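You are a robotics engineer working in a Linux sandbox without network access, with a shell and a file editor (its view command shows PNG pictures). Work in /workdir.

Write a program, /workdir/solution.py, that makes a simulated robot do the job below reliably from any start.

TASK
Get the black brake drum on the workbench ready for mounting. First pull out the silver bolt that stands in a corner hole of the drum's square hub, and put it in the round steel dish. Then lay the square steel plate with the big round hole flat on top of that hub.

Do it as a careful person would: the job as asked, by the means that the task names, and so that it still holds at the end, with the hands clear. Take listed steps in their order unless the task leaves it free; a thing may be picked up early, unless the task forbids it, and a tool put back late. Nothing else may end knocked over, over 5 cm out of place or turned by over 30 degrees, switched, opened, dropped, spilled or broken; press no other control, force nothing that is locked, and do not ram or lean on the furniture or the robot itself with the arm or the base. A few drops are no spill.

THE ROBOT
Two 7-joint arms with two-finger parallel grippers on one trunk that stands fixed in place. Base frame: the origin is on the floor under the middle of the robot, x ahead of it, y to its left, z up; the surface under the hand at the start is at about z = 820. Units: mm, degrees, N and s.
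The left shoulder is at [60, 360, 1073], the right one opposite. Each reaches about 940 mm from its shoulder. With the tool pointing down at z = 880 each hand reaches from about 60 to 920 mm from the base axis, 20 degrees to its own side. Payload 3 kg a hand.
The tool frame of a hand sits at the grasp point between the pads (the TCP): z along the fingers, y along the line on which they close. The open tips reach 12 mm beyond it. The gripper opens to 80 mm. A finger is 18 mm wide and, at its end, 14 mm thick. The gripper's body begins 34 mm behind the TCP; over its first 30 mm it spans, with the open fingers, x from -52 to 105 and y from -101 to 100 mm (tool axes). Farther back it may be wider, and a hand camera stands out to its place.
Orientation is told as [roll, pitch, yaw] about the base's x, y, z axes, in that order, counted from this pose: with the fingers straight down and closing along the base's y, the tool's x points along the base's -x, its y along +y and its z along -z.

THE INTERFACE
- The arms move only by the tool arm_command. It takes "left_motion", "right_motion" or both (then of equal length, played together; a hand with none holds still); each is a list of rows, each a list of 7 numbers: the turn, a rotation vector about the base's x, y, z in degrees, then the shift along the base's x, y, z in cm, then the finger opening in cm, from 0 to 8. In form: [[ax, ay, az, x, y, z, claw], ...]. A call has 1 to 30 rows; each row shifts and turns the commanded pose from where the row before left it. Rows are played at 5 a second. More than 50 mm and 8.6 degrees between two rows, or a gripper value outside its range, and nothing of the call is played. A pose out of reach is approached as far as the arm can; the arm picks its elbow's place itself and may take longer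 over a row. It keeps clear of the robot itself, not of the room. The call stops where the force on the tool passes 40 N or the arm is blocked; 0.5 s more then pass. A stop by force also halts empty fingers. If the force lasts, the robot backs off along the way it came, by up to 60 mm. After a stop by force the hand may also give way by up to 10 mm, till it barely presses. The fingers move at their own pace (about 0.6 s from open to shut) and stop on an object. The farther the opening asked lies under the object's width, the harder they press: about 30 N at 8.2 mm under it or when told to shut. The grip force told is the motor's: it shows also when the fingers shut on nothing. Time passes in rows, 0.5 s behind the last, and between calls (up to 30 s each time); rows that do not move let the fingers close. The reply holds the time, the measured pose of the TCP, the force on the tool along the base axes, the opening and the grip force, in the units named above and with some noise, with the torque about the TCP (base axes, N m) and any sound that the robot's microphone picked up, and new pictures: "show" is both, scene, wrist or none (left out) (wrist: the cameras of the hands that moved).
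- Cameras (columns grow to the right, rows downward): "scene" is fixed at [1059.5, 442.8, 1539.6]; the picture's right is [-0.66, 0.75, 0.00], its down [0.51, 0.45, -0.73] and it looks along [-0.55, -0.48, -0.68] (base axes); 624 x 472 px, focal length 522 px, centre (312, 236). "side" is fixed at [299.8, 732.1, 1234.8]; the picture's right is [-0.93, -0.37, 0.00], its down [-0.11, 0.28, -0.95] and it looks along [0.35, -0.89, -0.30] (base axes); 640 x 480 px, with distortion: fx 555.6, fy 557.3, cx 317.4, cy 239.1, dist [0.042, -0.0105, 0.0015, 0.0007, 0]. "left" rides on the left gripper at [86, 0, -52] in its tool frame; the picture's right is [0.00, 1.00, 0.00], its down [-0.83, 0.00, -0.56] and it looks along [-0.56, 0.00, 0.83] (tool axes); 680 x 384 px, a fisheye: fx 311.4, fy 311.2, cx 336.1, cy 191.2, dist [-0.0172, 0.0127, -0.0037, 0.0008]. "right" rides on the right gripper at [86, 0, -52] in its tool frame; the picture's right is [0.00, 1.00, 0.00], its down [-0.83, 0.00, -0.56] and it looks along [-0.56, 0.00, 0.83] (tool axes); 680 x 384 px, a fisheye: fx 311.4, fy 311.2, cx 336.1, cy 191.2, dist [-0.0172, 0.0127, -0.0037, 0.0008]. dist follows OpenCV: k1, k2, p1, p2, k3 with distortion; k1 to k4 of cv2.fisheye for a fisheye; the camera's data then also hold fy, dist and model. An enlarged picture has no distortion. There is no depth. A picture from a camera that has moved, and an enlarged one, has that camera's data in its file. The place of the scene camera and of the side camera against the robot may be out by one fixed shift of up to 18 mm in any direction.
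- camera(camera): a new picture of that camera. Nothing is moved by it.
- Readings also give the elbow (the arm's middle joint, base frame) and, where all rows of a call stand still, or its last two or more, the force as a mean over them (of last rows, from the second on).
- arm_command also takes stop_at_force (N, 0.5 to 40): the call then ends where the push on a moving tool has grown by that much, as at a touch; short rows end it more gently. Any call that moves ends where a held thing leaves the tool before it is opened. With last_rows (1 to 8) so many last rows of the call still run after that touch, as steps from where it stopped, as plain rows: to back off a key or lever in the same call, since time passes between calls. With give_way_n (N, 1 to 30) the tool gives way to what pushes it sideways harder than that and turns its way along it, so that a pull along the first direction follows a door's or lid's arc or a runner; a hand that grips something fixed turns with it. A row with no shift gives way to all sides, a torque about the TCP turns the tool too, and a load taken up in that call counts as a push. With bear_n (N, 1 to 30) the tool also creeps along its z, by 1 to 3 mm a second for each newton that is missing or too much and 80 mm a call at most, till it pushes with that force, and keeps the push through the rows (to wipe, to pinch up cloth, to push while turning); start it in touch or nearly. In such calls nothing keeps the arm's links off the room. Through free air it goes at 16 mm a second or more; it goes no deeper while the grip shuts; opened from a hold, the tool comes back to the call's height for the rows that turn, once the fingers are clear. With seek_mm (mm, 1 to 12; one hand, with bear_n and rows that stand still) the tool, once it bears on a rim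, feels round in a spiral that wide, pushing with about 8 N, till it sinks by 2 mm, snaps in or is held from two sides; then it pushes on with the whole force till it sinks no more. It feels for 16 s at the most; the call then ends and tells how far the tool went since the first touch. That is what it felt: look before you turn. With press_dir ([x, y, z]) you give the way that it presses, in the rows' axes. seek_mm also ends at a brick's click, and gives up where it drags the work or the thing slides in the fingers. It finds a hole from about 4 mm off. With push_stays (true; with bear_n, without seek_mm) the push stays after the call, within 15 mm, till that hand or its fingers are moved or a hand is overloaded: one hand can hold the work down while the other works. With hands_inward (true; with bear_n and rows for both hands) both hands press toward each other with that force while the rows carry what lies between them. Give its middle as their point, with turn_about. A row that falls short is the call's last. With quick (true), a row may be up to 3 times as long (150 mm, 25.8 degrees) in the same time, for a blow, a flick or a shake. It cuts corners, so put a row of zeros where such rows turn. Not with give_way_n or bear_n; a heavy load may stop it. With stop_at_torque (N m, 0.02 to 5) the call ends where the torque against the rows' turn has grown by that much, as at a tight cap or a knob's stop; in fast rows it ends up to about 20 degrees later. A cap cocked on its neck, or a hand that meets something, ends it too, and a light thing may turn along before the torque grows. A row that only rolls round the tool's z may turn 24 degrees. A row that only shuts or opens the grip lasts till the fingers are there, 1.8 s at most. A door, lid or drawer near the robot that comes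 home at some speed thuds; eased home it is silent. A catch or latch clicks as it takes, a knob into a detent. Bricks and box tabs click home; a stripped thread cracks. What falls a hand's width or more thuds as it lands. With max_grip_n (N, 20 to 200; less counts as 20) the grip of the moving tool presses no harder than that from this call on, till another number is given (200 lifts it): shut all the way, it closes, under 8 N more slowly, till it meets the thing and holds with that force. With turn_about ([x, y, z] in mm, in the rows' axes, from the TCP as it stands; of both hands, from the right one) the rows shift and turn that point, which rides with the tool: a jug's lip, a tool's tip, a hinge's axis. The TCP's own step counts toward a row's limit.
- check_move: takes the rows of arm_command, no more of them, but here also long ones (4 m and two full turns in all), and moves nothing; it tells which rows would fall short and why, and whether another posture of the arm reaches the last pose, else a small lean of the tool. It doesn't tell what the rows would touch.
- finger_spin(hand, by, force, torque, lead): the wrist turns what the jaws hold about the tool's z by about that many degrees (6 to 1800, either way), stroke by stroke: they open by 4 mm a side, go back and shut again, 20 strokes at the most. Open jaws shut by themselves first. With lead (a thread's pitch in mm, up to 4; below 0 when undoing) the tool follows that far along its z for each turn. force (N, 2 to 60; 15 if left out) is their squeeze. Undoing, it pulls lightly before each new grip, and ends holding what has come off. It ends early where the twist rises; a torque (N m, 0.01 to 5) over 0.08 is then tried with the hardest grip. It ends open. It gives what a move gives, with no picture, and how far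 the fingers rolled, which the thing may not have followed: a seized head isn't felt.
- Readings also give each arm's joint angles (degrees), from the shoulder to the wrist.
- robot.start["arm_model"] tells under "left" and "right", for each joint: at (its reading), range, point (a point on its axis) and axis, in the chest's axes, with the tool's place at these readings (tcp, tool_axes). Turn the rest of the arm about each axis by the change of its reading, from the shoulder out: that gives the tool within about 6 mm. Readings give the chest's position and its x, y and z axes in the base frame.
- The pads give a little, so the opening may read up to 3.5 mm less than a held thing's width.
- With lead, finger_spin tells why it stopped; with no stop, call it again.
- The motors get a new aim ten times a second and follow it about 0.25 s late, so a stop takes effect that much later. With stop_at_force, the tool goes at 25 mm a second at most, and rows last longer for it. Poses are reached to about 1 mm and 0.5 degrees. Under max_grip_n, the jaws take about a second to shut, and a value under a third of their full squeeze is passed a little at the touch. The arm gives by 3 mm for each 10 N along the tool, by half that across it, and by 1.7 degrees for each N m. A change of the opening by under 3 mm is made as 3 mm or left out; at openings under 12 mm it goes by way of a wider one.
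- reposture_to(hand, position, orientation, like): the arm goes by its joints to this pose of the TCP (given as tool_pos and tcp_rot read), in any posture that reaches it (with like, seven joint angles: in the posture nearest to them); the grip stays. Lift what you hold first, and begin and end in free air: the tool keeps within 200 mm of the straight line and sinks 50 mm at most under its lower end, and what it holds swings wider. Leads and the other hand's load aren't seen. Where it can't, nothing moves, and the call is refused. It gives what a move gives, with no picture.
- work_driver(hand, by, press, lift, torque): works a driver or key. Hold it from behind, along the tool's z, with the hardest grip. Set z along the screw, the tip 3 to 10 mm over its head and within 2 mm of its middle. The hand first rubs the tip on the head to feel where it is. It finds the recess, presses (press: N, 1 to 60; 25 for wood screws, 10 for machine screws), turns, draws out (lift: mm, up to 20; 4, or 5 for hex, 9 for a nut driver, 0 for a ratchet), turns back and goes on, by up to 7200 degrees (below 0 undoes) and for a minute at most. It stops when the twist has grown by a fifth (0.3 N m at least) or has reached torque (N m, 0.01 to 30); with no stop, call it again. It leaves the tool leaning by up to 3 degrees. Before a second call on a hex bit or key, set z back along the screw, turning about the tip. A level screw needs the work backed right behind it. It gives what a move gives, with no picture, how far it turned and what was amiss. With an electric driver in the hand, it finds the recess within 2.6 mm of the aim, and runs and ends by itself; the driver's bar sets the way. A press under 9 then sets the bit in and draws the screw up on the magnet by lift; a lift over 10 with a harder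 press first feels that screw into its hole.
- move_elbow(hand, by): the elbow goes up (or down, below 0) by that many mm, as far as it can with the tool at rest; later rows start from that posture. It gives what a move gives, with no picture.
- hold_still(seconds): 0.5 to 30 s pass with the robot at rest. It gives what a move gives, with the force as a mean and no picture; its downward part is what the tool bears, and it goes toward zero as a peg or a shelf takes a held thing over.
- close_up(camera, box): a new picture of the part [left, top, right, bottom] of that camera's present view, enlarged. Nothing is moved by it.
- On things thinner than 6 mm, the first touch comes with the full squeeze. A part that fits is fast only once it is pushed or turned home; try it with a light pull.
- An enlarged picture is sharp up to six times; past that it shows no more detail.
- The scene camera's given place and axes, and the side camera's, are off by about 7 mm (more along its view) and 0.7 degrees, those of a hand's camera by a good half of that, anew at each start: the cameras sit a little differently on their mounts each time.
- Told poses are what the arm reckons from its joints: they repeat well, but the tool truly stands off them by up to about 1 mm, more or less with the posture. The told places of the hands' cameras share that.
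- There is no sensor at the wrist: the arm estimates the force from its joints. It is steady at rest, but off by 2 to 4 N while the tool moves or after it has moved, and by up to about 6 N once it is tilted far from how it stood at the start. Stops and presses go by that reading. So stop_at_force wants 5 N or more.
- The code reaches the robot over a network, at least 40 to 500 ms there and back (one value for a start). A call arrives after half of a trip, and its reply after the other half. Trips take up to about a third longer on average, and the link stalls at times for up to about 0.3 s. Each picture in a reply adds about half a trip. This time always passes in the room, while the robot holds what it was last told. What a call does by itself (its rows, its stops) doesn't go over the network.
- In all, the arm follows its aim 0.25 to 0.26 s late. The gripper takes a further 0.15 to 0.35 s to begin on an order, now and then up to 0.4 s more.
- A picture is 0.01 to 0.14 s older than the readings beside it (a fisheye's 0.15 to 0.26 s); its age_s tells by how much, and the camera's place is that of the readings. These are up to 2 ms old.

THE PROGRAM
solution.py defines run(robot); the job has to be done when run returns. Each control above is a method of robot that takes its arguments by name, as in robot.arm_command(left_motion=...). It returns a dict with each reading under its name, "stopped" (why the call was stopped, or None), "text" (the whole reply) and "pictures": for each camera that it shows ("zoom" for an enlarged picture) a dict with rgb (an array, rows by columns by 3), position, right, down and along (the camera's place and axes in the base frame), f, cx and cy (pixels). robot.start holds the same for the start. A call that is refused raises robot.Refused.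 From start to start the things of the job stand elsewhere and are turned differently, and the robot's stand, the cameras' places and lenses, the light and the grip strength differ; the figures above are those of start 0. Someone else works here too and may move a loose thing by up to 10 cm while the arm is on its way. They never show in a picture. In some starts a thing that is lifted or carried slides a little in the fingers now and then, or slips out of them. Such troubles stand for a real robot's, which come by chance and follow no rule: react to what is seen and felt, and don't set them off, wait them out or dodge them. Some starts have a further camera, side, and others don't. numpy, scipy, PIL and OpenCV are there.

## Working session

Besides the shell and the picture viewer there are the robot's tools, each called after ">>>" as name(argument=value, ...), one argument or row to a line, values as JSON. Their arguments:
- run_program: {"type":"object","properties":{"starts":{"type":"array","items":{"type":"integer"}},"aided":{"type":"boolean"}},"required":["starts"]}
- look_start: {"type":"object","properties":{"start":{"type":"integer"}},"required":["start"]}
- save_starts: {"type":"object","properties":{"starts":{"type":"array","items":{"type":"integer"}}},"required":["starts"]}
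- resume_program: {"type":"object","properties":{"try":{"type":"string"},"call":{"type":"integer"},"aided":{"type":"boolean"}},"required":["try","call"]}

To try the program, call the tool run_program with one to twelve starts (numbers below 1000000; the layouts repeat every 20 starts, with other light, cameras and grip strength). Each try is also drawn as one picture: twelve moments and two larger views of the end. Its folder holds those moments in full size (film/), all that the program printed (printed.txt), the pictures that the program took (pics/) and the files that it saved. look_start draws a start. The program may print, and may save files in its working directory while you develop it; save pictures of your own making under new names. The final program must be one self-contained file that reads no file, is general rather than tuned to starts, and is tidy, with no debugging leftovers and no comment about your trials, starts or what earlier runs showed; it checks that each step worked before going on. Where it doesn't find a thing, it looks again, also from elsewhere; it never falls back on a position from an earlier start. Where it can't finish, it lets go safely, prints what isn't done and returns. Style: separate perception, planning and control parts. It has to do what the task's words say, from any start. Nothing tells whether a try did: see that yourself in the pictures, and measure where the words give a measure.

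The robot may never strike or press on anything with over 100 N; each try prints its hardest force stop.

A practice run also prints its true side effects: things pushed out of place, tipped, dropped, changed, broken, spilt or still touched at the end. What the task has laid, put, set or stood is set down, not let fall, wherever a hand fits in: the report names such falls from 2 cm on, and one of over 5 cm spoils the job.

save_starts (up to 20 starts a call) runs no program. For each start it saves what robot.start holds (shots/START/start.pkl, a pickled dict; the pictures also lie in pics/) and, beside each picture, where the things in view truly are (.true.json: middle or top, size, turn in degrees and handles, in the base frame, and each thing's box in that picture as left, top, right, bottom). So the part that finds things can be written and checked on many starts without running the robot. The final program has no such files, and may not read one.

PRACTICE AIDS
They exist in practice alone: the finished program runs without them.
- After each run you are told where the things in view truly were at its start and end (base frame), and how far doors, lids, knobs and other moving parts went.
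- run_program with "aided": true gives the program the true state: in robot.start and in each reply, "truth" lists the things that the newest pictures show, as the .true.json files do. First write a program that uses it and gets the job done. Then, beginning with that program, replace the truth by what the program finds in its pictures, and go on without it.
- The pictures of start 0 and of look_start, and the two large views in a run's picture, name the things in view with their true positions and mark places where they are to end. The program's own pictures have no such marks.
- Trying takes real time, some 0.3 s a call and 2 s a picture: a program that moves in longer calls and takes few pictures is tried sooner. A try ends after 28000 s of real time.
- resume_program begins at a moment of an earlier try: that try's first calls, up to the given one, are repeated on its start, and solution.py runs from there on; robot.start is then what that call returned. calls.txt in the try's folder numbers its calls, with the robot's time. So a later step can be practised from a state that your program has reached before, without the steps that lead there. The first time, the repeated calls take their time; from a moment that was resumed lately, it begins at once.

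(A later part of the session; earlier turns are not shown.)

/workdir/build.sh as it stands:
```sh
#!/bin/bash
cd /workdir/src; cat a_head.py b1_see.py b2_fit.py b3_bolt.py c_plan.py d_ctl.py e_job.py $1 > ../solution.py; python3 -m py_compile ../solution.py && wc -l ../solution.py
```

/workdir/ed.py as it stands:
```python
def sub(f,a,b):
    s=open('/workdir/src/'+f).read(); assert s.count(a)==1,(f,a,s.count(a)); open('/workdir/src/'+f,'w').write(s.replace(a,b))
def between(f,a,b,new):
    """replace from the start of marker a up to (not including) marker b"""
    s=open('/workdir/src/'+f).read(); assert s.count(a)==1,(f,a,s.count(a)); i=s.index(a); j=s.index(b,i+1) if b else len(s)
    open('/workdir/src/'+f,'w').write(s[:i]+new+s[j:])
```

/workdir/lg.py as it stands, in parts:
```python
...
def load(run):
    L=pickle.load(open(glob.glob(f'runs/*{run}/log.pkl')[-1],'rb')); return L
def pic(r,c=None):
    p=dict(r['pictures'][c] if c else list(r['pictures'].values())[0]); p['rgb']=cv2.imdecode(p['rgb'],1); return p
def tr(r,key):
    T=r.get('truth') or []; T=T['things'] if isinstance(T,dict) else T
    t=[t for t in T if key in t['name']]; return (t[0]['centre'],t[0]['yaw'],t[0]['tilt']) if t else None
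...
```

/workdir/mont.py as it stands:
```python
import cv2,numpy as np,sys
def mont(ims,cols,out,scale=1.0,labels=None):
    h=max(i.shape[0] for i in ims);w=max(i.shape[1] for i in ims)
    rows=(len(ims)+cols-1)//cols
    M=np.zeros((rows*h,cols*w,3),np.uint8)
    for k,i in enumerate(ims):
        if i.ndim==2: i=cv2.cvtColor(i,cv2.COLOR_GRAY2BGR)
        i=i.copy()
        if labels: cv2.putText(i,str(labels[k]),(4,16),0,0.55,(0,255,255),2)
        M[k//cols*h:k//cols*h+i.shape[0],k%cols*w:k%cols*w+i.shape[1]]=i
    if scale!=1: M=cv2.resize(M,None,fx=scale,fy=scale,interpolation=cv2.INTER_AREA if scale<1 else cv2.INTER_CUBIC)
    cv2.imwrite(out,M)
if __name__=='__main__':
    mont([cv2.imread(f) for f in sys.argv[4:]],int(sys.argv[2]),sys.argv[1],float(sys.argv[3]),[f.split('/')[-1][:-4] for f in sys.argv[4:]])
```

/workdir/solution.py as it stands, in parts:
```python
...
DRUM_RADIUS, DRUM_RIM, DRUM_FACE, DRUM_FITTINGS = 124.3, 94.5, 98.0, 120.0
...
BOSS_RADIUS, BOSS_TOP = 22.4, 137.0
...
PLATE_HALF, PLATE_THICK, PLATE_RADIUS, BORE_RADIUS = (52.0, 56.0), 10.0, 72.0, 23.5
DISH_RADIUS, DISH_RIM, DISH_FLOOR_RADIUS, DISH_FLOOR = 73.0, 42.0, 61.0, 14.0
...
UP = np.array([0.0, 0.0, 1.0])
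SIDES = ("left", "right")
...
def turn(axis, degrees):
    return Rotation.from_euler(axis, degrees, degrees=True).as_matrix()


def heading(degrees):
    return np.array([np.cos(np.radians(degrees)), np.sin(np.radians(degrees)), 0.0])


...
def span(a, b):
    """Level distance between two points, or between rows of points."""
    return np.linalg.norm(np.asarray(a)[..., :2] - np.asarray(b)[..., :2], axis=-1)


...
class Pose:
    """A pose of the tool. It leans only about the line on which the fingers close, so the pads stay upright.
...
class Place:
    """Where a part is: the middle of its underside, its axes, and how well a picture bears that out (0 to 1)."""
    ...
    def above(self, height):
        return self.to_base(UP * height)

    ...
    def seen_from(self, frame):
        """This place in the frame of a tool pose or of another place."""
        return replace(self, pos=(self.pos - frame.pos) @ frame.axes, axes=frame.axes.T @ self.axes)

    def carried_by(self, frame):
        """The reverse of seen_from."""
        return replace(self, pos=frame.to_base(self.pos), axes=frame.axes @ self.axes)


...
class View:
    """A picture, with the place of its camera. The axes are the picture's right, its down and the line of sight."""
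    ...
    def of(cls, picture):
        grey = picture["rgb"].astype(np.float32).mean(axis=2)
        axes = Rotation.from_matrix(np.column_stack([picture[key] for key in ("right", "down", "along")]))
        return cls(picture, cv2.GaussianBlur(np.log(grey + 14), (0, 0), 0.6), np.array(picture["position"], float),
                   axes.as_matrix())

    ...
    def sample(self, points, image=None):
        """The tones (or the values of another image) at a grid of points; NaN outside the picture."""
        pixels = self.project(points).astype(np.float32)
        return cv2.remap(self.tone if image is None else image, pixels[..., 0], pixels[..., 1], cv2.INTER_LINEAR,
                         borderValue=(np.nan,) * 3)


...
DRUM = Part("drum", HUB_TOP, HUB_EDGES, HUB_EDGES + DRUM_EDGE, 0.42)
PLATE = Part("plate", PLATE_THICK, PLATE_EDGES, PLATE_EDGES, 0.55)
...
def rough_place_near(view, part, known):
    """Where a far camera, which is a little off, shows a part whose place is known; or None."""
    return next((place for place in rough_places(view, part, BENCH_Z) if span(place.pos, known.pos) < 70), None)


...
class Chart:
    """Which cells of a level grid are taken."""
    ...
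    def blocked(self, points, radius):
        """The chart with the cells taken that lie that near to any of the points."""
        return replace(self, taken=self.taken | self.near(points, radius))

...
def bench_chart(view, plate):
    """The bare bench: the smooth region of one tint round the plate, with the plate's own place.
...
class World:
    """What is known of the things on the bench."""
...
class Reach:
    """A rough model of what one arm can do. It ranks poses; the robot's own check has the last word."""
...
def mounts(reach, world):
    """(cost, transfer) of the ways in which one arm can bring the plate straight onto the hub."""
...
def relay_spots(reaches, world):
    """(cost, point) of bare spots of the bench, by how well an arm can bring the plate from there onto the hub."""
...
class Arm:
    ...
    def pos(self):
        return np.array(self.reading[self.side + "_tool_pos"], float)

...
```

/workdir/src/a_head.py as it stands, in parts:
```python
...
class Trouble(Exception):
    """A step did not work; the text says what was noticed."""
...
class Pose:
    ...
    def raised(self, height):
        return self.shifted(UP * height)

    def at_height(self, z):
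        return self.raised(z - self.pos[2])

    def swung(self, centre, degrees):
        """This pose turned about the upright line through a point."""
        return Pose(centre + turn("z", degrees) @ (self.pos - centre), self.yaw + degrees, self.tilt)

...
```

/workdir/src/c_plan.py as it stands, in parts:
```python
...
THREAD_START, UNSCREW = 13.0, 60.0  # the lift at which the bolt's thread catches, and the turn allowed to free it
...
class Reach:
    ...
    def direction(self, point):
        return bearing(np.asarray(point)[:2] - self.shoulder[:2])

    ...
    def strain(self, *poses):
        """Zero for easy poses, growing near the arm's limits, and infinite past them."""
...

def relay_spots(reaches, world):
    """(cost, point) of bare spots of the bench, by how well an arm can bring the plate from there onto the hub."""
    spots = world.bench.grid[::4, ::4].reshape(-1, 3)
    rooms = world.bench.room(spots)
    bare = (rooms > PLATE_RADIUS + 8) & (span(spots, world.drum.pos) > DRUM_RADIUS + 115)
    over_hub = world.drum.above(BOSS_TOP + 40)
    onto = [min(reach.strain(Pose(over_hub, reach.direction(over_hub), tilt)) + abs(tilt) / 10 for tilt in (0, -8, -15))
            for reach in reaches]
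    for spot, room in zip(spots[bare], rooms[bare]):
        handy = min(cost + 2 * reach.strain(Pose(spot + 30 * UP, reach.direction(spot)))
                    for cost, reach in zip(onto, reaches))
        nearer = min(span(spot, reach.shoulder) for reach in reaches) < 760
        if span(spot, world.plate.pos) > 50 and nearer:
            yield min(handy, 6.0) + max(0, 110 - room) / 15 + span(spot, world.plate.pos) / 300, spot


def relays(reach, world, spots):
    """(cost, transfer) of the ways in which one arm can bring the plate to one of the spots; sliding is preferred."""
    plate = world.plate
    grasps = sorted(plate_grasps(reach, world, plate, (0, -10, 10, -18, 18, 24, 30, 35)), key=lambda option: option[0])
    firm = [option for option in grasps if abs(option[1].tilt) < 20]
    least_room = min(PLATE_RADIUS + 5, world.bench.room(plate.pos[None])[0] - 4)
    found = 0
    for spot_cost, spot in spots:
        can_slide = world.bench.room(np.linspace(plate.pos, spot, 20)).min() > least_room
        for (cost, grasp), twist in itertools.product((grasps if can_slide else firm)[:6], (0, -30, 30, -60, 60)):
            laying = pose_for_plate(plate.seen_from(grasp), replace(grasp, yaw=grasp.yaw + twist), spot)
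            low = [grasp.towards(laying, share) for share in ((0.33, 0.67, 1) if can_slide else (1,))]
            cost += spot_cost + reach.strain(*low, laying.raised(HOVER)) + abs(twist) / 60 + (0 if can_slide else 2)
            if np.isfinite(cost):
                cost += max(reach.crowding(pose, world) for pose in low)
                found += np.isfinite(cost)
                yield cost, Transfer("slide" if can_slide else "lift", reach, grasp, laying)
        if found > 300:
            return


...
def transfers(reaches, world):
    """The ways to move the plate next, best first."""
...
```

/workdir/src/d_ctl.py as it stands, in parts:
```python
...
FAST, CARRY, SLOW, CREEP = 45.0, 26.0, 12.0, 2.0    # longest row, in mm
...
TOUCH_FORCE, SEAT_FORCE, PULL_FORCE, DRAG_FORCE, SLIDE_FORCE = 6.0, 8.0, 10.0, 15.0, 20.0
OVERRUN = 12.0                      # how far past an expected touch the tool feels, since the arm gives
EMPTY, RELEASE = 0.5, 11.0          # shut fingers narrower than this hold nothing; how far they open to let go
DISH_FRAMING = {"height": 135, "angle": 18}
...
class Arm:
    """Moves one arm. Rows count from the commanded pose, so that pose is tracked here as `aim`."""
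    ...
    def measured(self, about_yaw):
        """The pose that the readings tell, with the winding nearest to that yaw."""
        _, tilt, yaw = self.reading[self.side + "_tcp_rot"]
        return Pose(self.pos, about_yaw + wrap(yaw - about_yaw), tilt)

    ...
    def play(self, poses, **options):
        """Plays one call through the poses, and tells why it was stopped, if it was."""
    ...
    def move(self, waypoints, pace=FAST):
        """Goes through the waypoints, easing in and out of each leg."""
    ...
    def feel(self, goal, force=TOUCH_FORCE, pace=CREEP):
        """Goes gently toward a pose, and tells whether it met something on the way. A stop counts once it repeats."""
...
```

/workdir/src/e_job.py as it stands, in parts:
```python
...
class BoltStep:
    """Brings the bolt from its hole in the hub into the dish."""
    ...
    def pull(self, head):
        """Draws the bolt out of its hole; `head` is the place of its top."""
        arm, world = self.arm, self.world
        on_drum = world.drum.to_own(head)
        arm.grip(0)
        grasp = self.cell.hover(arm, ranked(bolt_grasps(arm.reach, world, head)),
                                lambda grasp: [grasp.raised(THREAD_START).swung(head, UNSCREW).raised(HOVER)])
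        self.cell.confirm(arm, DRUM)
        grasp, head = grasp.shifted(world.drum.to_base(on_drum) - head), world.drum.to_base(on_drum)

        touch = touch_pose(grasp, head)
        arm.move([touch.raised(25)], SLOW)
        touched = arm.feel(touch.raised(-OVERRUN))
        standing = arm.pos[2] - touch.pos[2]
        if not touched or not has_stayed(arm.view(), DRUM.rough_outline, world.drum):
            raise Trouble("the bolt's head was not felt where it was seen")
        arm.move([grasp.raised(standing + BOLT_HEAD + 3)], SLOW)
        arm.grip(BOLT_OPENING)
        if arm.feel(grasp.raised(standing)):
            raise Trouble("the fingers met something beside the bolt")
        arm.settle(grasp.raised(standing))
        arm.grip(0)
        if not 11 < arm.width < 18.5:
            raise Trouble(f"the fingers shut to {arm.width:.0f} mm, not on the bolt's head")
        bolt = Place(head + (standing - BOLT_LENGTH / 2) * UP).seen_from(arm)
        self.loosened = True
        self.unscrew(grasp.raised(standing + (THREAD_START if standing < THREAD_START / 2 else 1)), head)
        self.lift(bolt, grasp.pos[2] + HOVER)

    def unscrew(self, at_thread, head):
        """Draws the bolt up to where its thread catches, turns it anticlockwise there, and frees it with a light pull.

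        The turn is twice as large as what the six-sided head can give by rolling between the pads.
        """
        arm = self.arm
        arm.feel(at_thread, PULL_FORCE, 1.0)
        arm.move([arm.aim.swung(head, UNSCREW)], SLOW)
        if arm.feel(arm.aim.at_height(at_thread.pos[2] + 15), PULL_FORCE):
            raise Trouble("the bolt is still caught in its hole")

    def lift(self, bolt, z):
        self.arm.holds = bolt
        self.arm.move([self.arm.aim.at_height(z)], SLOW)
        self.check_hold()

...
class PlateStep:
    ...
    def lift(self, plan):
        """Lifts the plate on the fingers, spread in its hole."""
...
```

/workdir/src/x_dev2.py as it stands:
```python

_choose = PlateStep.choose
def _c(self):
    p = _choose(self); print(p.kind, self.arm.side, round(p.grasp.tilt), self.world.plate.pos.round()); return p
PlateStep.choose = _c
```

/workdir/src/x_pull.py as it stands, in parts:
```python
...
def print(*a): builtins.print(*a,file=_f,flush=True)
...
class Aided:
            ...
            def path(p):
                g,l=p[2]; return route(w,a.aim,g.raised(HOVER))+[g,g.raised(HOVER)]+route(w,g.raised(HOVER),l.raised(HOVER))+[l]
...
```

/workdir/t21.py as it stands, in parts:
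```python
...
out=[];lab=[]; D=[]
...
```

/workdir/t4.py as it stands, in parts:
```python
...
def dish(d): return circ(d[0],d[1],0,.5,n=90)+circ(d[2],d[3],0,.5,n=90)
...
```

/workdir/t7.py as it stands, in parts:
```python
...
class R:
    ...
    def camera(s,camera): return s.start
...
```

```bash
cd /workdir && ./build.sh && cat > /tmp/d105.py <<'E'
import sys; sys.path.insert(0,'/workdir')
from lg import *
from solution import *
from mont import mont
L=load('037_start105'); st=L[0][2]
reaches=[Reach(s,st) for s in SIDES]; print([r.shoulder for r in reaches])
sc=[i for i,(n,kw,r) in enumerate(L) if n=='camera' and kw['camera']=='scene']; print(sc[:8])
ims=[]
for i in sc[2:6]:
    r=L[i][2]; p=pic(r); v=View.of(p)
    c,y,_=tr(r,'plate')
    w=World(Place(np.array([759,-116,820.]),turn('z',-137)),Place(np.array([532,21,820.])),Place(np.array([c[0],c[1],820.]),turn('z',y)))
    pl,dr=rough_place_near(v,PLATE,w.plate),rough_place_near(v,DRUM,w.drum)
    ch=bench_chart(v,pl); g0=ch.grid; w.bench=Chart(ch.grid+w.drum.pos-dr.pos,ch.taken).blocked([w.dish.pos],DISH_RADIUS)
    print(i,c,'shift',(w.drum.pos-dr.pos).round())
    for rc in reaches:
        m=sorted(mounts(rc,w),key=lambda o:o[0]); print('  mounts',rc.side,[round(o[0],1) for o in m[:2]])
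    sp=sorted(relay_spots(reaches,w),key=lambda o:o[0]); print('  spots',len(sp),[(round(c,1),s[:2].round().tolist()) for c,s in sp[:5]])
    im=np.nan_to_num(v.sample(g0,p['rgb'].astype(np.float32))).astype(np.uint8)[...,::-1].copy()
    im[~w.bench.taken]=(im[~w.bench.taken]*0.5+(0,127,0)).astype(np.uint8)
    im[w.bench.distances>80]=(255,0,0)
    ims.append(im[:,::-1])
mont(ims,2,'/tmp/m.png',1.5)
E
python3 /tmp/d105.py
```

```text
1841 ../solution.py
[array([  60. ,  359.9, 1073.1]), array([  60. , -360.1, 1073.1])]
[5, 7, 74, 75, 99, 124, 149, 174]
74 [842.0, 377.0, 825.0] shift [ -2. -24.   0.]
  mounts left [np.float64(inf), np.float64(inf)]
  mounts right []
  spots 65 [(np.float64(6.2), [818.0, 322.0]), (np.float64(6.2), [802.0, 322.0]), (np.float64(6.3), [802.0, 306.0]), (np.float64(6.3), [786.0, 306.0]), (np.float64(6.3), [802.0, 290.0])]
75 [842.0, 377.0, 825.0] shift [ -2. -24.   0.]
  mounts left [np.float64(inf), np.float64(inf)]
  mounts right []
  spots 65 [(np.float64(6.2), [818.0, 322.0]), (np.float64(6.2), [802.0, 322.0]), (np.float64(6.3), [802.0, 306.0]), (np.float64(6.3), [786.0, 306.0]), (np.float64(6.3), [802.0, 290.0])]
99 [824.0, 334.0, 825.0] shift [ -2. -24.   0.]
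  mounts left [np.float64(inf), np.float64(inf)]
  mounts right []
  spots 57 [(np.float64(6.2), [786.0, 290.0]), (np.float64(6.2), [802.0, 274.0]), (np.float64(6.2), [770.0, 290.0]), (np.float64(6.2), [786.0, 274.0]), (np.float64(6.3), [770.0, 274.0])]
124 [800.0, 298.0, 825.0] shift [ -2. -24.   0.]
  mounts left [np.float64(inf), np.float64(inf)]
  mounts right []
  spots 49 [(np.float64(6.2), [754.0, 274.0]), (np.float64(6.2), [754.0, 258.0]), (np.float64(6.2), [770.0, 242.0]), (np.float64(6.2), [754.0, 242.0]), (np.float64(6.2), [738.0, 258.0])]
```

View /tmp/m.png

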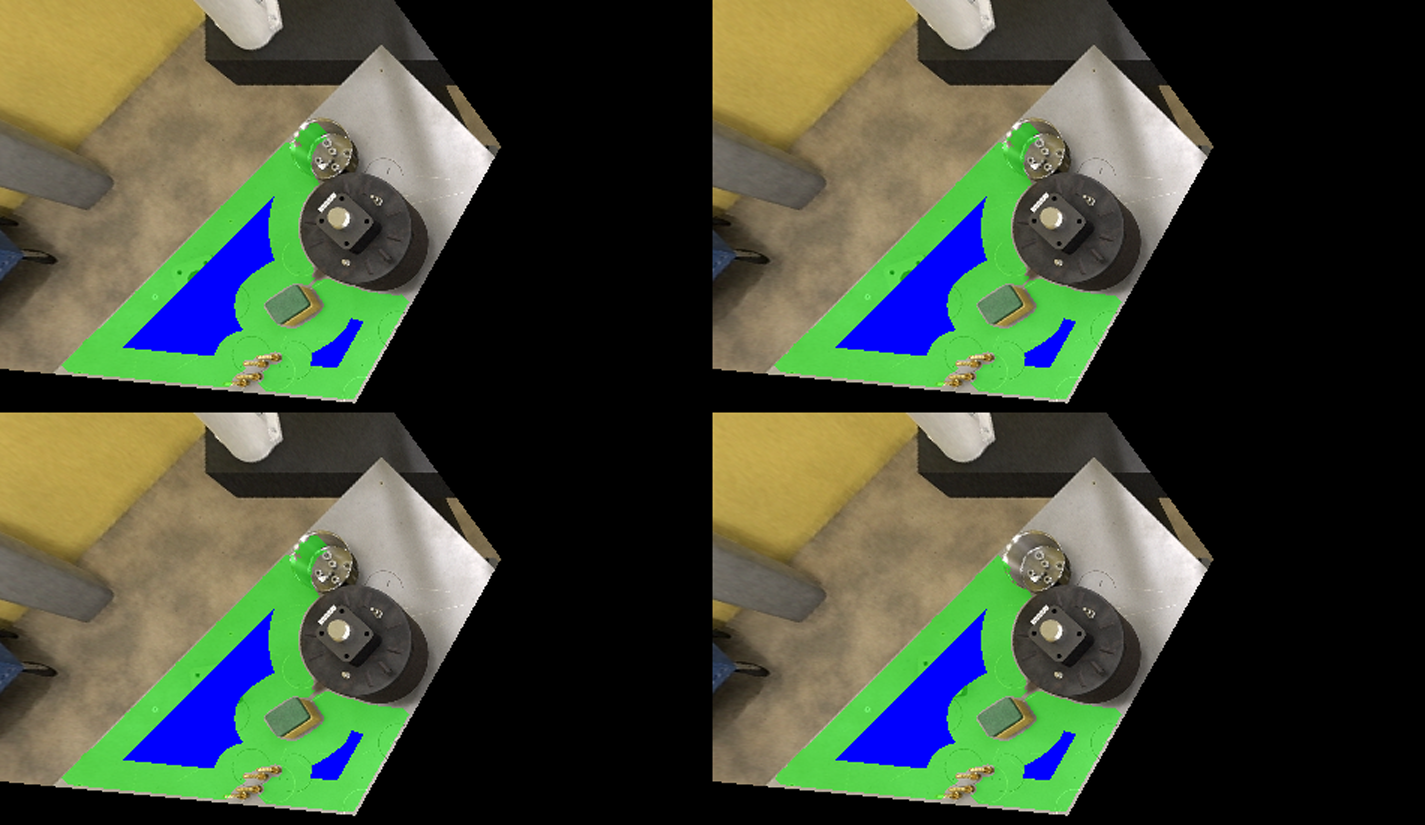

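```bash
cd /workdir && cp solution.py /tmp/sol_old.py && python3 - <<'E'
from ed import *
between('c_plan.py','def relay_spots(reaches, world):','def relays(reach','''def relay_spots(reaches, world):
    """(cost, point) of bare spots of the bench, by how well an arm can bring the plate from there onto the hub.

    Of the spots out of that arm's reach, the nearer are the better.
    """
    def effort(reach, point):
        return min(reach.strain(Pose(point, reach.direction(point), tilt)) + abs(tilt) / 12 for tilt in (0, -8, -15))

    spots = world.bench.grid[::4, ::4].reshape(-1, 3)
    rooms = world.bench.room(spots)
    bare = (rooms > PLATE_RADIUS + 4) & (span(spots, world.drum.pos) > DRUM_RADIUS + 115)
    onto = [effort(reach, world.drum.above(BOSS_TOP + 40)) for reach in reaches]
    for spot, room in zip(spots[bare], rooms[bare]):
        handy = min(cost + min(2 * effort(reach, spot + 30 * UP), 5 + abs(span(spot, reach.shoulder) - 800) / 15)
                    for cost, reach in zip(onto, reaches))
        if span(spot, world.plate.pos) > 30 and np.isfinite(handy):
            yield handy + max(0, 110 - room) / 15 + span(spot, world.plate.pos) / 300, spot


''')
E
./build.sh; cp solution.py /tmp/sol_new.py; cat > /tmp/plansim.py <<'E'
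import sys,pickle,glob,json,time,importlib,numpy as np
sys.path.insert(0,'/tmp'); M=importlib.import_module(sys.argv[1]); globals().update(vars(M))
S=pickle.load(open('/tmp/scenes.pkl','rb'))
def truth(lay):
    T=[]
    for f in glob.glob(f'/workdir/shots/{lay}/pics/*.true.json'):
        t=json.load(open(f)); T+=t['things'] if isinstance(t,dict) else t
    g=lambda k:[Place(np.array([*t['centre'][:2],820.]),turn('z',t['yaw'])) for t in T if k in t['name']][0]
    return g('drum'),g('dish'),g('plate')
st=pickle.load(open('/workdir/shots/0/start.pkl','rb')); reaches=[Reach(s,st) for s in SIDES]
part,parts,N=(int(x) for x in sys.argv[2:5])
for k,(p,_,_) in list(S.items())[part::parts]:
    if k in ('70','92','104'): continue
    drum,dish,plate=truth(int(k)%20); v=View.of(p)
    pl,dr=rough_place_near(v,PLATE,plate),rough_place_near(v,DRUM,drum)
    if not pl: print(k,'no plate'); continue
    ch=bench_chart(v,pl); bench=Chart(ch.grid+(drum.pos-dr.pos if dr else plate.pos-pl.pos),ch.taken).blocked([dish.pos],DISH_RADIUS)
    rng=np.random.default_rng(int(k)); out=[]
    for n in range(N):
        for _ in range(100):
            q=Place(plate.pos+heading(rng.uniform(0,360))*rng.uniform(50,100)*(n>0),turn('z',plate.yaw+rng.uniform(-10,10)*(n>0)))
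            if n==0 or bench.room(q.pos[None])[0]>50 and span(q.pos,drum.pos)>DRUM_RADIUS+62: break
        w=World(drum,dish,q,bench); seq=''
        for step in range(5):
            T=transfers(reaches,w)
            if not T: seq+='X'; break
            t=T[0]; seq+=t.kind[0]+t.reach.side[0].upper()
            if t.kind=='mount': break
            new=w.plate.seen_from(t.grasp).carried_by(t.laying)
            w.plate=Place(np.append(new.pos[:2],820.),turn('z',new.yaw if t.kind=='lift' else w.plate.yaw+rng.uniform(-15,15)))
        else: seq+='X'
        out.append(seq+(str(q.pos[:2].round().astype(int).tolist()) if 'X' in seq else ''))
    print(k,' '.join(out),flush=True)
E
export OMP_NUM_THREADS=1 OPENBLAS_NUM_THREADS=1; (timeout 560 python3 /tmp/plansim.py sol_new 0 2 4 > /tmp/s0.txt 2>&1 &); timeout 560 python3 /tmp/plansim.py sol_new 1 2 4 > /tmp/s1.txt 2>&1; sleep 10; cat /tmp/s0.txt /tmp/s1.txt
```

```text
1844 ../solution.py
60 mL sLmL sLmL mL
62 mR mL mR mR
64 mL mL mL mL
66 mL mL mL mL
68 dLlLmR X[1012, 461] dLlLmR sLmR
72 mL mL mL mR
74 mL mL mL mL
76 mL mL mL mL
78 sLmR sLmR sLmR sLmR
84 mL mL sLmR mL
80 mL mL mL mL
82 mL mL mL mR
86 mL mL mL mL
88 dLsLmR dLsLmR dLsLmR dLsLmR
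90 mL mL mL mL
110 mL mL mL sLmL
91 mL mL mL mL
93 mL mL mL mL
95 sLmR sLmR sLmR sLmR
97 mL mL mL mL
61 mR mR sLmR mR
63 mL mL dLmL mL
65 sLmR sLmR sLmR sLmR
67 mR mR mR mR
69 mR mR mR mR
71 mL mL mL mL
73 mL mL mL mL
75 sLmR dLsLmR dLsLmR dLsLmR
77 mL mL mL mL
79 sLmL mL mL mL
85 sLmR sLmR sLmR sLmR
81 mR mR mR mR
83 mL sLmL mL mL
87 mR mR mR mR
89 mR mR mR mR
99 sLmL mL mL dLmL
105 sLmR sLmR sLmR sLmR
130 mL mL mL mL
94 mL sLmL sLmL mL
96 mL mL mL mL
98 sLmR sLmR sLmR sLmR
```

```bash
cd /workdir && cat > src/x_caught.py <<'E'

_unscrew = BoltStep.unscrew
_count = [0]
def _u(self, at_thread, head):
    _count[0] += 1
    if _count[0] == 1:
        self.arm.feel(at_thread, PULL_FORCE, 1.0)
        raise Trouble("TEST: left caught")
    return _unscrew(self, at_thread, head)
BoltStep.unscrew = _u
E
./build.sh "x_caught.py x_dev2.py x_dev.py"
```

```text
1887 ../solution.py
```

>>> run_program(
  starts=[105,98,96,90],
  aided=true,
)

```text
start 105: the program ran to its end; ended at 362 s after 199 calls; force stops 0; side effects: none; picture: runs/038_start105/film.png
truly, at the start (base frame, mm): silver flange bolt middle [711.0, -111.0, 939.0], turned -138.0 degrees; steel parts dish middle [532.0, 21.0, 841.0], turned 123.0 degrees; steel setting plate middle [842.0, 377.0, 825.0], turned 160.0 degrees; right brake drum middle [759.0, -116.0, 888.0], turned -137.0 degrees; washer middle [520.0, -17.0, 835.0], turned 118.0 degrees; nut middle [561.0, 9.0, 838.0], turned 128.0 degrees; nut middle [521.0, 16.0, 838.0], turned -172.0 degrees; nut middle [544.0, 51.0, 838.0], turned 158.0 degrees; washer middle [495.0, 35.0, 835.0], turned 118.0 degrees; crumpled paper ball middle [706.0, -426.0, 846.0], turned -135.0 degrees
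truly, at the end (base frame, mm): silver flange bolt middle [525.0, 63.0, 842.0], turned 120.0 degrees; steel parts dish middle [532.0, 21.0, 841.0], turned 123.0 degrees; steel setting plate middle [760.0, -117.0, 947.0], turned 36.0 degrees; right brake drum middle [759.0, -116.0, 888.0], turned -137.0 degrees
[39 60s] Trouble: TEST: left caught.
[140 246s] slide left 0 [841 377 820.]
[170 310s] mount right 8 [634 210 820.]

start 98: the program ran to its end; ended at 367 s after 222 calls; force stops 1, the hardest at 40 N; side effects: none; picture: runs/038_start98/film.png
truly, at the start (base frame, mm): silver flange bolt middle [810.0, -191.0, 939.0], turned 163.0 degrees; steel parts dish middle [489.0, 60.0, 841.0], turned 29.0 degrees; steel setting plate middle [835.0, 247.0, 825.0], turned 113.0 degrees; right brake drum middle [830.0, -236.0, 888.0], turned 163.0 degrees; washer middle [506.0, 96.0, 835.0], turned 24.0 degrees; nut middle [484.0, 71.0, 838.0], turned 94.0 degrees; washer middle [452.0, 75.0, 835.0], turned 24.0 degrees; crumpled paper ball middle [671.0, -461.0, 846.0], turned -135.0 degrees; nut middle [517.0, 45.0, 838.0], turned 64.0 degrees; nut middle [474.0, 32.0, 838.0], turned 34.0 degrees
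truly, at the end (base frame, mm): silver flange bolt middle [512.0, 61.0, 842.0], turned 165.0 degrees; steel parts dish middle [489.0, 60.0, 841.0], turned 29.0 degrees; steel setting plate middle [831.0, -236.0, 947.0], turned 169.0 degrees; right brake drum middle [830.0, -236.0, 888.0], turned 163.0 degrees
[39 56s] Trouble: TEST: left caught.
[138 218s] slide left 0 [837 246 820.]
[142 224s] Trouble: the fingers did not get into the plate's hole.
[164 266s] slide left 10 [874 307 820.]
[193 322s] mount right -8 [688 121 820.]

start 96: the program ran to its end; ended at 399 s after 230 calls; force stops 0; side effects: none; picture: runs/038_start96/film.png
truly, at the start (base frame, mm): silver flange bolt middle [651.0, -97.0, 939.0], turned -124.0 degrees; steel parts dish middle [591.0, -362.0, 841.0], turned -111.0 degrees; steel setting plate middle [818.0, 323.0, 825.0], turned -132.0 degrees; right brake drum middle [699.0, -91.0, 888.0], turned -124.0 degrees; nut middle [584.0, -331.0, 838.0], turned -106.0 degrees; washer middle [629.0, -349.0, 835.0], turned -116.0 degrees; nut middle [602.0, -367.0, 838.0], turned -46.0 degrees; nut middle [560.0, -369.0, 838.0], turned -76.0 degrees; washer middle [601.0, -400.0, 835.0], turned -116.0 degrees
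truly, at the end (base frame, mm): silver flange bolt middle [548.0, -343.0, 842.0], turned -38.0 degrees; steel parts dish middle [591.0, -362.0, 841.0], turned -111.0 degrees; steel setting plate middle [699.0, -90.0, 947.0], turned -117.0 degrees; right brake drum middle [699.0, -91.0, 888.0], turned -124.0 degrees
[39 62s] Trouble: TEST: left caught.
[97 160s] Trouble: the bolt is still caught in its hole.
[200 343s] mount left 0 [817 324 820.]

start 90: the program ran to its end; ended at 274 s after 172 calls; force stops 1, the hardest at 40 N; side effects: none; picture: runs/038_start90/film.png
truly, at the start (base frame, mm): silver flange bolt middle [465.0, 419.0, 939.0], turned 79.0 degrees; steel parts dish middle [315.0, 85.0, 841.0], turned -8.0 degrees; steel setting plate middle [321.0, 652.0, 825.0], turned 61.0 degrees; right brake drum middle [422.0, 394.0, 888.0], turned 79.0 degrees; washer middle [350.0, 103.0, 835.0], turned -13.0 degrees; nut middle [329.0, 56.0, 838.0], turned 27.0 degrees; nut middle [318.0, 97.0, 838.0], turned 57.0 degrees; washer middle [294.0, 119.0, 835.0], turned -13.0 degrees; nut middle [286.0, 71.0, 838.0], turned -3.0 degrees; sponge middle [560.0, 630.0, 836.0]
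truly, at the end (base frame, mm): silver flange bolt middle [337.0, 79.0, 842.0], turned 81.0 degrees; steel parts dish middle [315.0, 85.0, 841.0], turned -8.0 degrees; steel setting plate middle [423.0, 395.0, 947.0], turned 79.0 degrees; right brake drum middle [423.0, 394.0, 888.0], turned 79.0 degrees
[39 56s] Trouble: TEST: left caught.
[142 228s] mount left 0 [322 652 820.]
```

```bash
cd /workdir && python3 - <<'E'
from lg import *
def sh(L,a,b):
    for i,(n,kw,r) in list(enumerate(L))[a:b]:
        if n=='camera': print(i,'CAM',tr(r,'silver'))
        elif n=='arm_command':
            s=[k[:-7] for k in kw if k.endswith('_motion')][0]; st=r['stopped'] or ''
            print(i,len(kw[s+'_motion']),'F%s'%kw.get('stop_at_force',''),np.round(r[s+'_tool_pos'],1).tolist(),np.round(r[s+'_tcp_rot']).astype(int).tolist(),np.round(r[s+'_wrist_force']).astype(int).tolist(),'w',r[s+'_width'],'!!' if 'passed' in st else st[:17])
L=load('038_start96'); sh(L,33,46); print(); sh(L,86,104); print(); sh(L,144,160)
for run in glob.glob('runs/037*'):
    L=load(run[5:]); seq=[]
    i0=[i for i,(n,kw,r) in enumerate(L) if kw.get('stop_at_force')==10.0][0]
    s=[k[:-7] for k in L[i0][1] if k.endswith('_motion')][0]; r0=L[i0-1][2]
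    for n,kw,r in L[i0-1:i0+7]:
        if n=='arm_command':
            st=r['stopped'] or ''
            seq.append('%.1f/%d/w%.1f%s'%(r[s+'_tool_pos'][2]-r0[s+'_tool_pos'][2],(r[s+'_tcp_rot'][2]-r0[s+'_tcp_rot'][2]+180)%360-180,r[s+'_width'],'!!' if 'passed' in st else '!' if st else ''))
    print(run[5:],*seq)
E
```

```text
33 CAM ([651.0, -97.0, 939.0], -124.0, 0)
34 2 F [648.8, -97.1, 978.9] [0, -20, -6] [2, 0, 0] w 0.0 
35 1 F [648.6, -96.6, 978.6] [0, -20, -6] [2, 0, 0] w 34.0 
36 6 F6.0 [648.6, -96.6, 966.5] [0, -20, -6] [0, 0, 0] w 34.0 
37 1 F [648.6, -96.7, 966.6] [0, -20, -6] [0, -1, 0] w 14.0 
38 13 F10.0 [649.3, -97.3, 978.0] [0, -20, -6] [1, -2, 2] w 14.0 stopped in row 10
39 3 F10.0 [649.3, -97.3, 978.0] [0, -20, -6] [5, -3, -1] w 14.0 
40 1 F [649.3, -97.3, 978.0] [0, -20, -6] [5, -3, -1] w 14.0 
41 1 F [649.2, -97.3, 977.9] [0, -20, -6] [0, 0, -1] w 25.0 
42 7 F [647.3, -96.0, 1033.9] [0, -20, -6] [1, 0, 0] w 25.0 
43 1 F [647.7, -96.4, 1033.8] [0, -20, -6] [1, 0, 1] w 80.0 
45 10 F [592.3, -372.1, 967.9] [0, 0, -1] [1, 1, 0] w 80.0 

86 19 F6.0 [654.5, -97.4, 987.1] [0, -20, -6] [1, 0, 1] w 0.0 stopped in row 10
87 13 F6.0 [654.4, -97.4, 987.1] [0, -20, -6] [0, 0, 1] w 0.0 stopped in row 4 
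88 CAM ([652.0, -97.0, 952.0], -126.0, 0)
89 1 F [649.0, -97.4, 990.8] [0, -20, -6] [1, 0, 0] w 0.0 
90 1 F [649.0, -97.4, 990.8] [0, -20, -6] [1, 0, 1] w 34.0 
91 6 F6.0 [648.9, -97.2, 978.8] [0, -20, -6] [0, 0, 0] w 34.0 
92 1 F [648.8, -97.4, 978.8] [0, -20, -6] [0, 0, 0] w 14.0 
93 1 F10.0 [648.8, -97.4, 978.8] [0, -20, -6] [2, -1, 0] w 14.0 
94 15 F [649.4, -98.6, 979.4] [0, -20, 24] [0, -5, 0] w 15.5 
95 15 F [650.5, -99.3, 980.2] [0, -20, 54] [2, -3, 0] w 13.8 
96 8 F10.0 [650.5, -99.3, 980.2] [0, -20, 54] [1, -2, 0] w 13.5 stopped in row 5 
97 8 F10.0 [650.5, -99.3, 980.2] [0, -20, 54] [2, -1, 0] w 13.8 stopped in row 5 
98 1 F [650.5, -99.3, 980.2] [0, -20, 54] [3, -2, 0] w 13.8 
99 1 F [649.7, -98.5, 980.2] [0, -20, 54] [2, 0, 1] w 24.8 
100 7 F [649.7, -99.2, 1035.2] [0, -20, 54] [1, 0, -1] w 24.8 
101 1 F [649.7, -99.2, 1035.0] [0, -20, 54] [1, 0, -1] w 79.5 
103 11 F [610.2, -360.5, 969.2] [0, 0, 0] [1, 0, 0] w 79.5 

144 19 F6.0 [652.8, -97.2, 987.2] [0, -20, -6] [0, -1, 2] w 0.0 stopped in row 10
145 13 F6.0 [652.7, -97.2, 987.2] [0, -20, -6] [1, -2, 1] w 0.0 stopped in row 3 
146 CAM ([652.0, -97.0, 952.0], -126.0, 0)
147 1 F [648.4, -96.8, 990.9] [0, -20, -6] [1, -1, 0] w 0.0 
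148 1 F [648.5, -96.7, 991.0] [0, -20, -6] [1, -1, 0] w 34.0 
149 6 F6.0 [648.6, -96.7, 979.3] [0, -20, -6] [1, -1, 1] w 34.0 
150 1 F [648.6, -97.2, 979.4] [0, -20, -6] [0, -4, 1] w 13.8 
151 1 F10.0 [648.6, -97.2, 979.4] [0, -20, -6] [0, -4, 1] w 13.8 
152 15 F [649.0, -98.4, 979.9] [0, -20, 24] [0, -3, -1] w 13.5 
153 15 F [649.7, -99.6, 980.3] [0, -20, 54] [2, -4, 1] w 13.5 
154 8 F10.0 [649.9, -98.5, 995.3] [0, -20, 54] [0, -2, -2] w 13.5 
155 4 F [649.2, -99.0, 1021.4] [0, -20, 54] [0, -2, 0] w 13.5 
157 16 F [611.2, -361.7, 969.1] [0, 0, 0] [0, 0, -1] w 13.5 
158 CAM ([605.0, -362.0, 940.0], -119.0, 17)
037_start98 0.0/0/w15.5 12.3/0/w15.5! 12.4/0/w15.5 12.4/29/w13.7 12.9/59/w15.5 27.5/59/w15.5 55.8/59/w15.8
037_start70 0.0/0/w15.3 10.9/0/w13.8!! 10.9/0/w13.8 11.2/30/w13.8 11.2/59/w13.8 27.2/60/w13.8 53.5/60/w13.8
037_start104 0.0/0/w14.3 12.7/0/w14.3! 12.7/0/w14.3 12.3/29/w15.8 12.7/59/w14.1 27.2/59/w14.1 54.2/59/w14.1
037_start92 0.0/0/w15.4 12.6/0/w13.6! 12.6/0/w13.6 12.7/29/w13.6 12.7/59/w13.6 27.1/59/w13.6 54.7/59/w13.6
037_start105 0.0/0/w14.2 12.4/0/w14.0! 12.4/0/w14.0 12.1/29/w15.9 12.6/59/w13.9 27.4/59/w13.9 54.3/59/w13.9
037_start96 0.0/0/w14.0 11.6/0/w14.0! 11.6/0/w14.0 11.7/29/w15.5 12.4/59/w13.8 27.3/59/w13.8 54.2/59/w13.8
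```

```bash
cd /workdir && cat > src/x_thread.py <<'E'


def run(robot):
    side = 'right'
    r = robot.start
    def bolt():
        T = robot.camera(camera=side).get('truth') or []
        T = T['things'] if isinstance(T, dict) else T
        return [(t['centre'][2], t['yaw'], t['tilt']) for t in T if 'silver' in t['name']][0]
    arm = Arm.__new__(Arm)
    arm.robot, arm.side, arm.reading, arm.holds, arm.opening = robot, side, r, None, 0
    arm.aim = arm.measured(0.0); arm.last_held_at = arm.pos
    head = np.array([651.3, -97.2, 960.0]); g = arm.aim
    arm.play([g.raised(PULL)])
    for k in range(1, 13):
        arm.play([g.raised(PULL + RISE * k / 12).swung(head, 5 * k - d) for d in (2.5, 0)])
        r = arm.reading
        print(5 * k, round(arm.pos[2] - g.pos[2], 1), np.round(arm.force).astype(int).tolist(), r[side + '_ft_torque'][2], 'w', arm.width, bolt(), (r['stopped'] or '')[30:70])
    print(arm.feel(g.raised(15).swung(head, 60), PULL_FORCE), round(arm.pos[2] - g.pos[2], 1), bolt())
PULL, RISE = 0, 0
E
./build.sh x_thread.py
```

```text
1864 ../solution.py
```

>>> resume_program(
  try="runs/038_start96",
  call=92,
  aided=true,
)

```text
start 96: the program ran to its end; ended at 171 s after 28 calls; force stops 0; side effects: drum right bolt1 is still touched; picture: runs/039_start96/film.png
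truly, at the start (base frame, mm): silver flange bolt middle [651.0, -97.0, 939.0], turned -124.0 degrees; steel parts dish middle [591.0, -362.0, 841.0], turned -111.0 degrees; steel setting plate middle [818.0, 323.0, 825.0], turned -132.0 degrees; right brake drum middle [699.0, -91.0, 888.0], turned -124.0 degrees; nut middle [584.0, -331.0, 838.0], turned -106.0 degrees; washer middle [629.0, -349.0, 835.0], turned -116.0 degrees; nut middle [602.0, -367.0, 838.0], turned -46.0 degrees; nut middle [560.0, -369.0, 838.0], turned -76.0 degrees; washer middle [601.0, -400.0, 835.0], turned -116.0 degrees
truly, at the end (base frame, mm): silver flange bolt middle [652.0, -97.0, 952.0], turned -125.0 degrees; steel parts dish middle [591.0, -362.0, 841.0], turned -111.0 degrees; steel setting plate middle [818.0, 323.0, 825.0], turned -132.0 degrees; right brake drum middle [699.0, -91.0, 888.0], turned -124.0 degrees; nut middle [584.0, -331.0, 838.0], turned -106.0 degrees; washer middle [629.0, -349.0, 835.0], turned -116.0 degrees; nut middle [602.0, -367.0, 838.0], turned -46.0 degrees; nut middle [560.0, -369.0, 838.0], turned -76.0 degrees; sponge middle [912.0, 50.0, 836.0]; washer middle [601.0, -400.0, 835.0], turned -116.0 degrees; crumpled paper ball middle [706.0, -497.0, 846.0], turned -135.0 degrees
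5 0.1 [1, -1, 1] -0.14 w 14.0 (952.0, -122.0, 0) 
10 0.1 [2, -2, -1] -0.46 w 14.2 (952.0, -122.0, 0) 
15 0.0 [1, -1, 1] -0.34 w 14.0 (952.0, -122.0, 0) 
20 0.1 [1, -2, 0] -0.46 w 15.0 (952.0, -122.0, 0) 
25 0.1 [1, -4, 2] -0.45 w 15.5 (952.0, -122.0, 0) 
30 0.1 [1, -4, 0] -0.32 w 15.5 (952.0, -122.0, 0) 
35 0.1 [3, -4, 2] -0.16 w 15.5 (952.0, -122.0, 0) 
40 0.0 [4, -5, -1] -0.15 w 15.5 (952.0, -122.0, 0) 
45 0.1 [0, -4, 0] -0.1 w 15.2 (952.0, -122.0, 0) 
50 0.6 [0, -4, 2] -0.06 w 13.8 (952.0, -134.0, 0) 
55 0.6 [2, -3, 2] -0.02 w 13.8 (952.0, -130.0, 0) 
60 0.6 [2, -3, 2] -0.03 w 13.8 (952.0, -125.0, 0) 
True 0.6 (952.0, -125.0, 0)
```

```bash
cd /workdir && sed -i 's/^PULL, RISE = .*/PULL, RISE = 3, 0/' src/x_thread.py && ./build.sh x_thread.py
```

```text
1864 ../solution.py
```

>>> resume_program(
  try="runs/038_start96",
  call=92,
  aided=true,
)

```text
start 96: the program ran to its end; ended at 169 s after 27 calls; force stops 0; side effects: drum right bolt1 is still touched; picture: runs/040_start96/film.png
truly, at the start (base frame, mm): silver flange bolt middle [651.0, -97.0, 939.0], turned -124.0 degrees; steel parts dish middle [591.0, -362.0, 841.0], turned -111.0 degrees; steel setting plate middle [818.0, 323.0, 825.0], turned -132.0 degrees; right brake drum middle [699.0, -91.0, 888.0], turned -124.0 degrees; nut middle [584.0, -331.0, 838.0], turned -106.0 degrees; washer middle [629.0, -349.0, 835.0], turned -116.0 degrees; nut middle [602.0, -367.0, 838.0], turned -46.0 degrees; nut middle [560.0, -369.0, 838.0], turned -76.0 degrees; washer middle [601.0, -400.0, 835.0], turned -116.0 degrees
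truly, at the end (base frame, mm): silver flange bolt middle [652.0, -97.0, 967.0], turned -66.0 degrees; steel parts dish middle [591.0, -362.0, 841.0], turned -111.0 degrees; steel setting plate middle [818.0, 323.0, 825.0], turned -132.0 degrees; right brake drum middle [699.0, -91.0, 888.0], turned -124.0 degrees; nut middle [584.0, -331.0, 838.0], turned -106.0 degrees; washer middle [629.0, -349.0, 835.0], turned -116.0 degrees; nut middle [602.0, -367.0, 838.0], turned -46.0 degrees; nut middle [560.0, -369.0, 838.0], turned -76.0 degrees; sponge middle [912.0, 50.0, 836.0]; washer middle [601.0, -400.0, 835.0], turned -116.0 degrees; crumpled paper ball middle [706.0, -497.0, 846.0], turned -135.0 degrees
5 2.3 [0, 0, -1] -0.04 w 14.0 (954.0, -121.0, 0) 
10 2.8 [1, 0, -1] -0.07 w 14.0 (954.0, -116.0, 0) 
15 3.1 [0, 0, 0] -0.11 w 14.0 (955.0, -111.0, 0) 
20 3.2 [-1, -1, -1] -0.16 w 14.0 (955.0, -106.0, 0) 
25 2.5 [1, 0, 1] -0.22 w 14.0 (954.0, -101.0, 0) 
30 2.3 [1, -1, 0] -0.11 w 14.0 (954.0, -96.0, 0) 
35 2.2 [0, -1, 0] -0.04 w 14.0 (954.0, -91.0, 0) 
40 3.0 [1, -2, -2] -0.08 w 14.0 (955.0, -86.0, 0) 
45 3.0 [1, 0, 0] -0.09 w 14.0 (955.0, -81.0, 0) 
50 2.6 [1, -1, 0] -0.06 w 14.0 (954.0, -76.0, 0) 
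55 2.3 [0, -1, 0] 0.06 w 14.0 (954.0, -71.0, 0) 
60 2.5 [2, -1, -1] 0.08 w 14.0 (955.0, -66.0, 0) 
False 14.6 (967.0, -66.0, 0)
```

```bash
cd /workdir && python3 - <<'E'
from ed import *
between('e_job.py','    def unscrew(self, at_thread, head):','    def lift(self, bolt, z):','''    def unscrew(self, at_thread, head):
        """Draws the bolt up to where its thread catches, and turns it anticlockwise under a light pull till it is free."""
        arm = self.arm
        arm.feel(at_thread, PULL_FORCE, 1.0)
        for _ in range(3):
            pulling = arm.aim.at_height(arm.pos[2] + PRELOAD)
            arm.move([pulling, pulling.swung(head, UNSCREW / 3)], SLOW)
            if not arm.feel(arm.aim.at_height(at_thread.pos[2] + 15), PULL_FORCE, 1.0):
                return
        raise Trouble("the bolt is still caught in its hole")

'''.replace('"""Draws the bolt up to where its thread catches, and turns it anticlockwise under a light pull till it is free."""','"""Draws the bolt up to where its thread catches, and frees it by turning anticlockwise under a light pull."""'))
sub('e_job.py','''(THREAD_START if standing < THREAD_START / 2 else 1)), head)''','''(THREAD_START if standing < THREAD_START / 2 else 0)), head)''')
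sub('d_ctl.py','''EMPTY, RELEASE =''','''PRELOAD = 3.0                       # how far the arm has to give to pull lightly
EMPTY, RELEASE =''')
E
./build.sh "x_dev2.py x_dev.py"; awk 'length>120' src/[a-e]*.py; cat > /tmp/seq.py <<'E'
import sys; sys.path.insert(0,'/workdir')
from lg import *
for run in sorted(glob.glob(f'runs/{sys.argv[1]}*')):
    L=load(run[5:]); seq=[]
    i0=[i for i,(n,kw,r) in enumerate(L) if kw.get('stop_at_force')==10.0][0]
    s=[k[:-7] for k in L[i0][1] if k.endswith('_motion')][0]; r0=L[i0-1][2]
    for n,kw,r in L[i0-1:i0+17]:
        if n!='arm_command': break
        st=r['stopped'] or ''
        seq.append('%.1f/%d/w%.1f%s'%(r[s+'_tool_pos'][2]-r0[s+'_tool_pos'][2],(r[s+'_tcp_rot'][2]-r0[s+'_tcp_rot'][2]+180)%360-180,r[s+'_width'],'!!' if 'passed' in st else '!' if st else ''))
    print(run[5:],*seq)
E
```

```text
1878 ../solution.py
```

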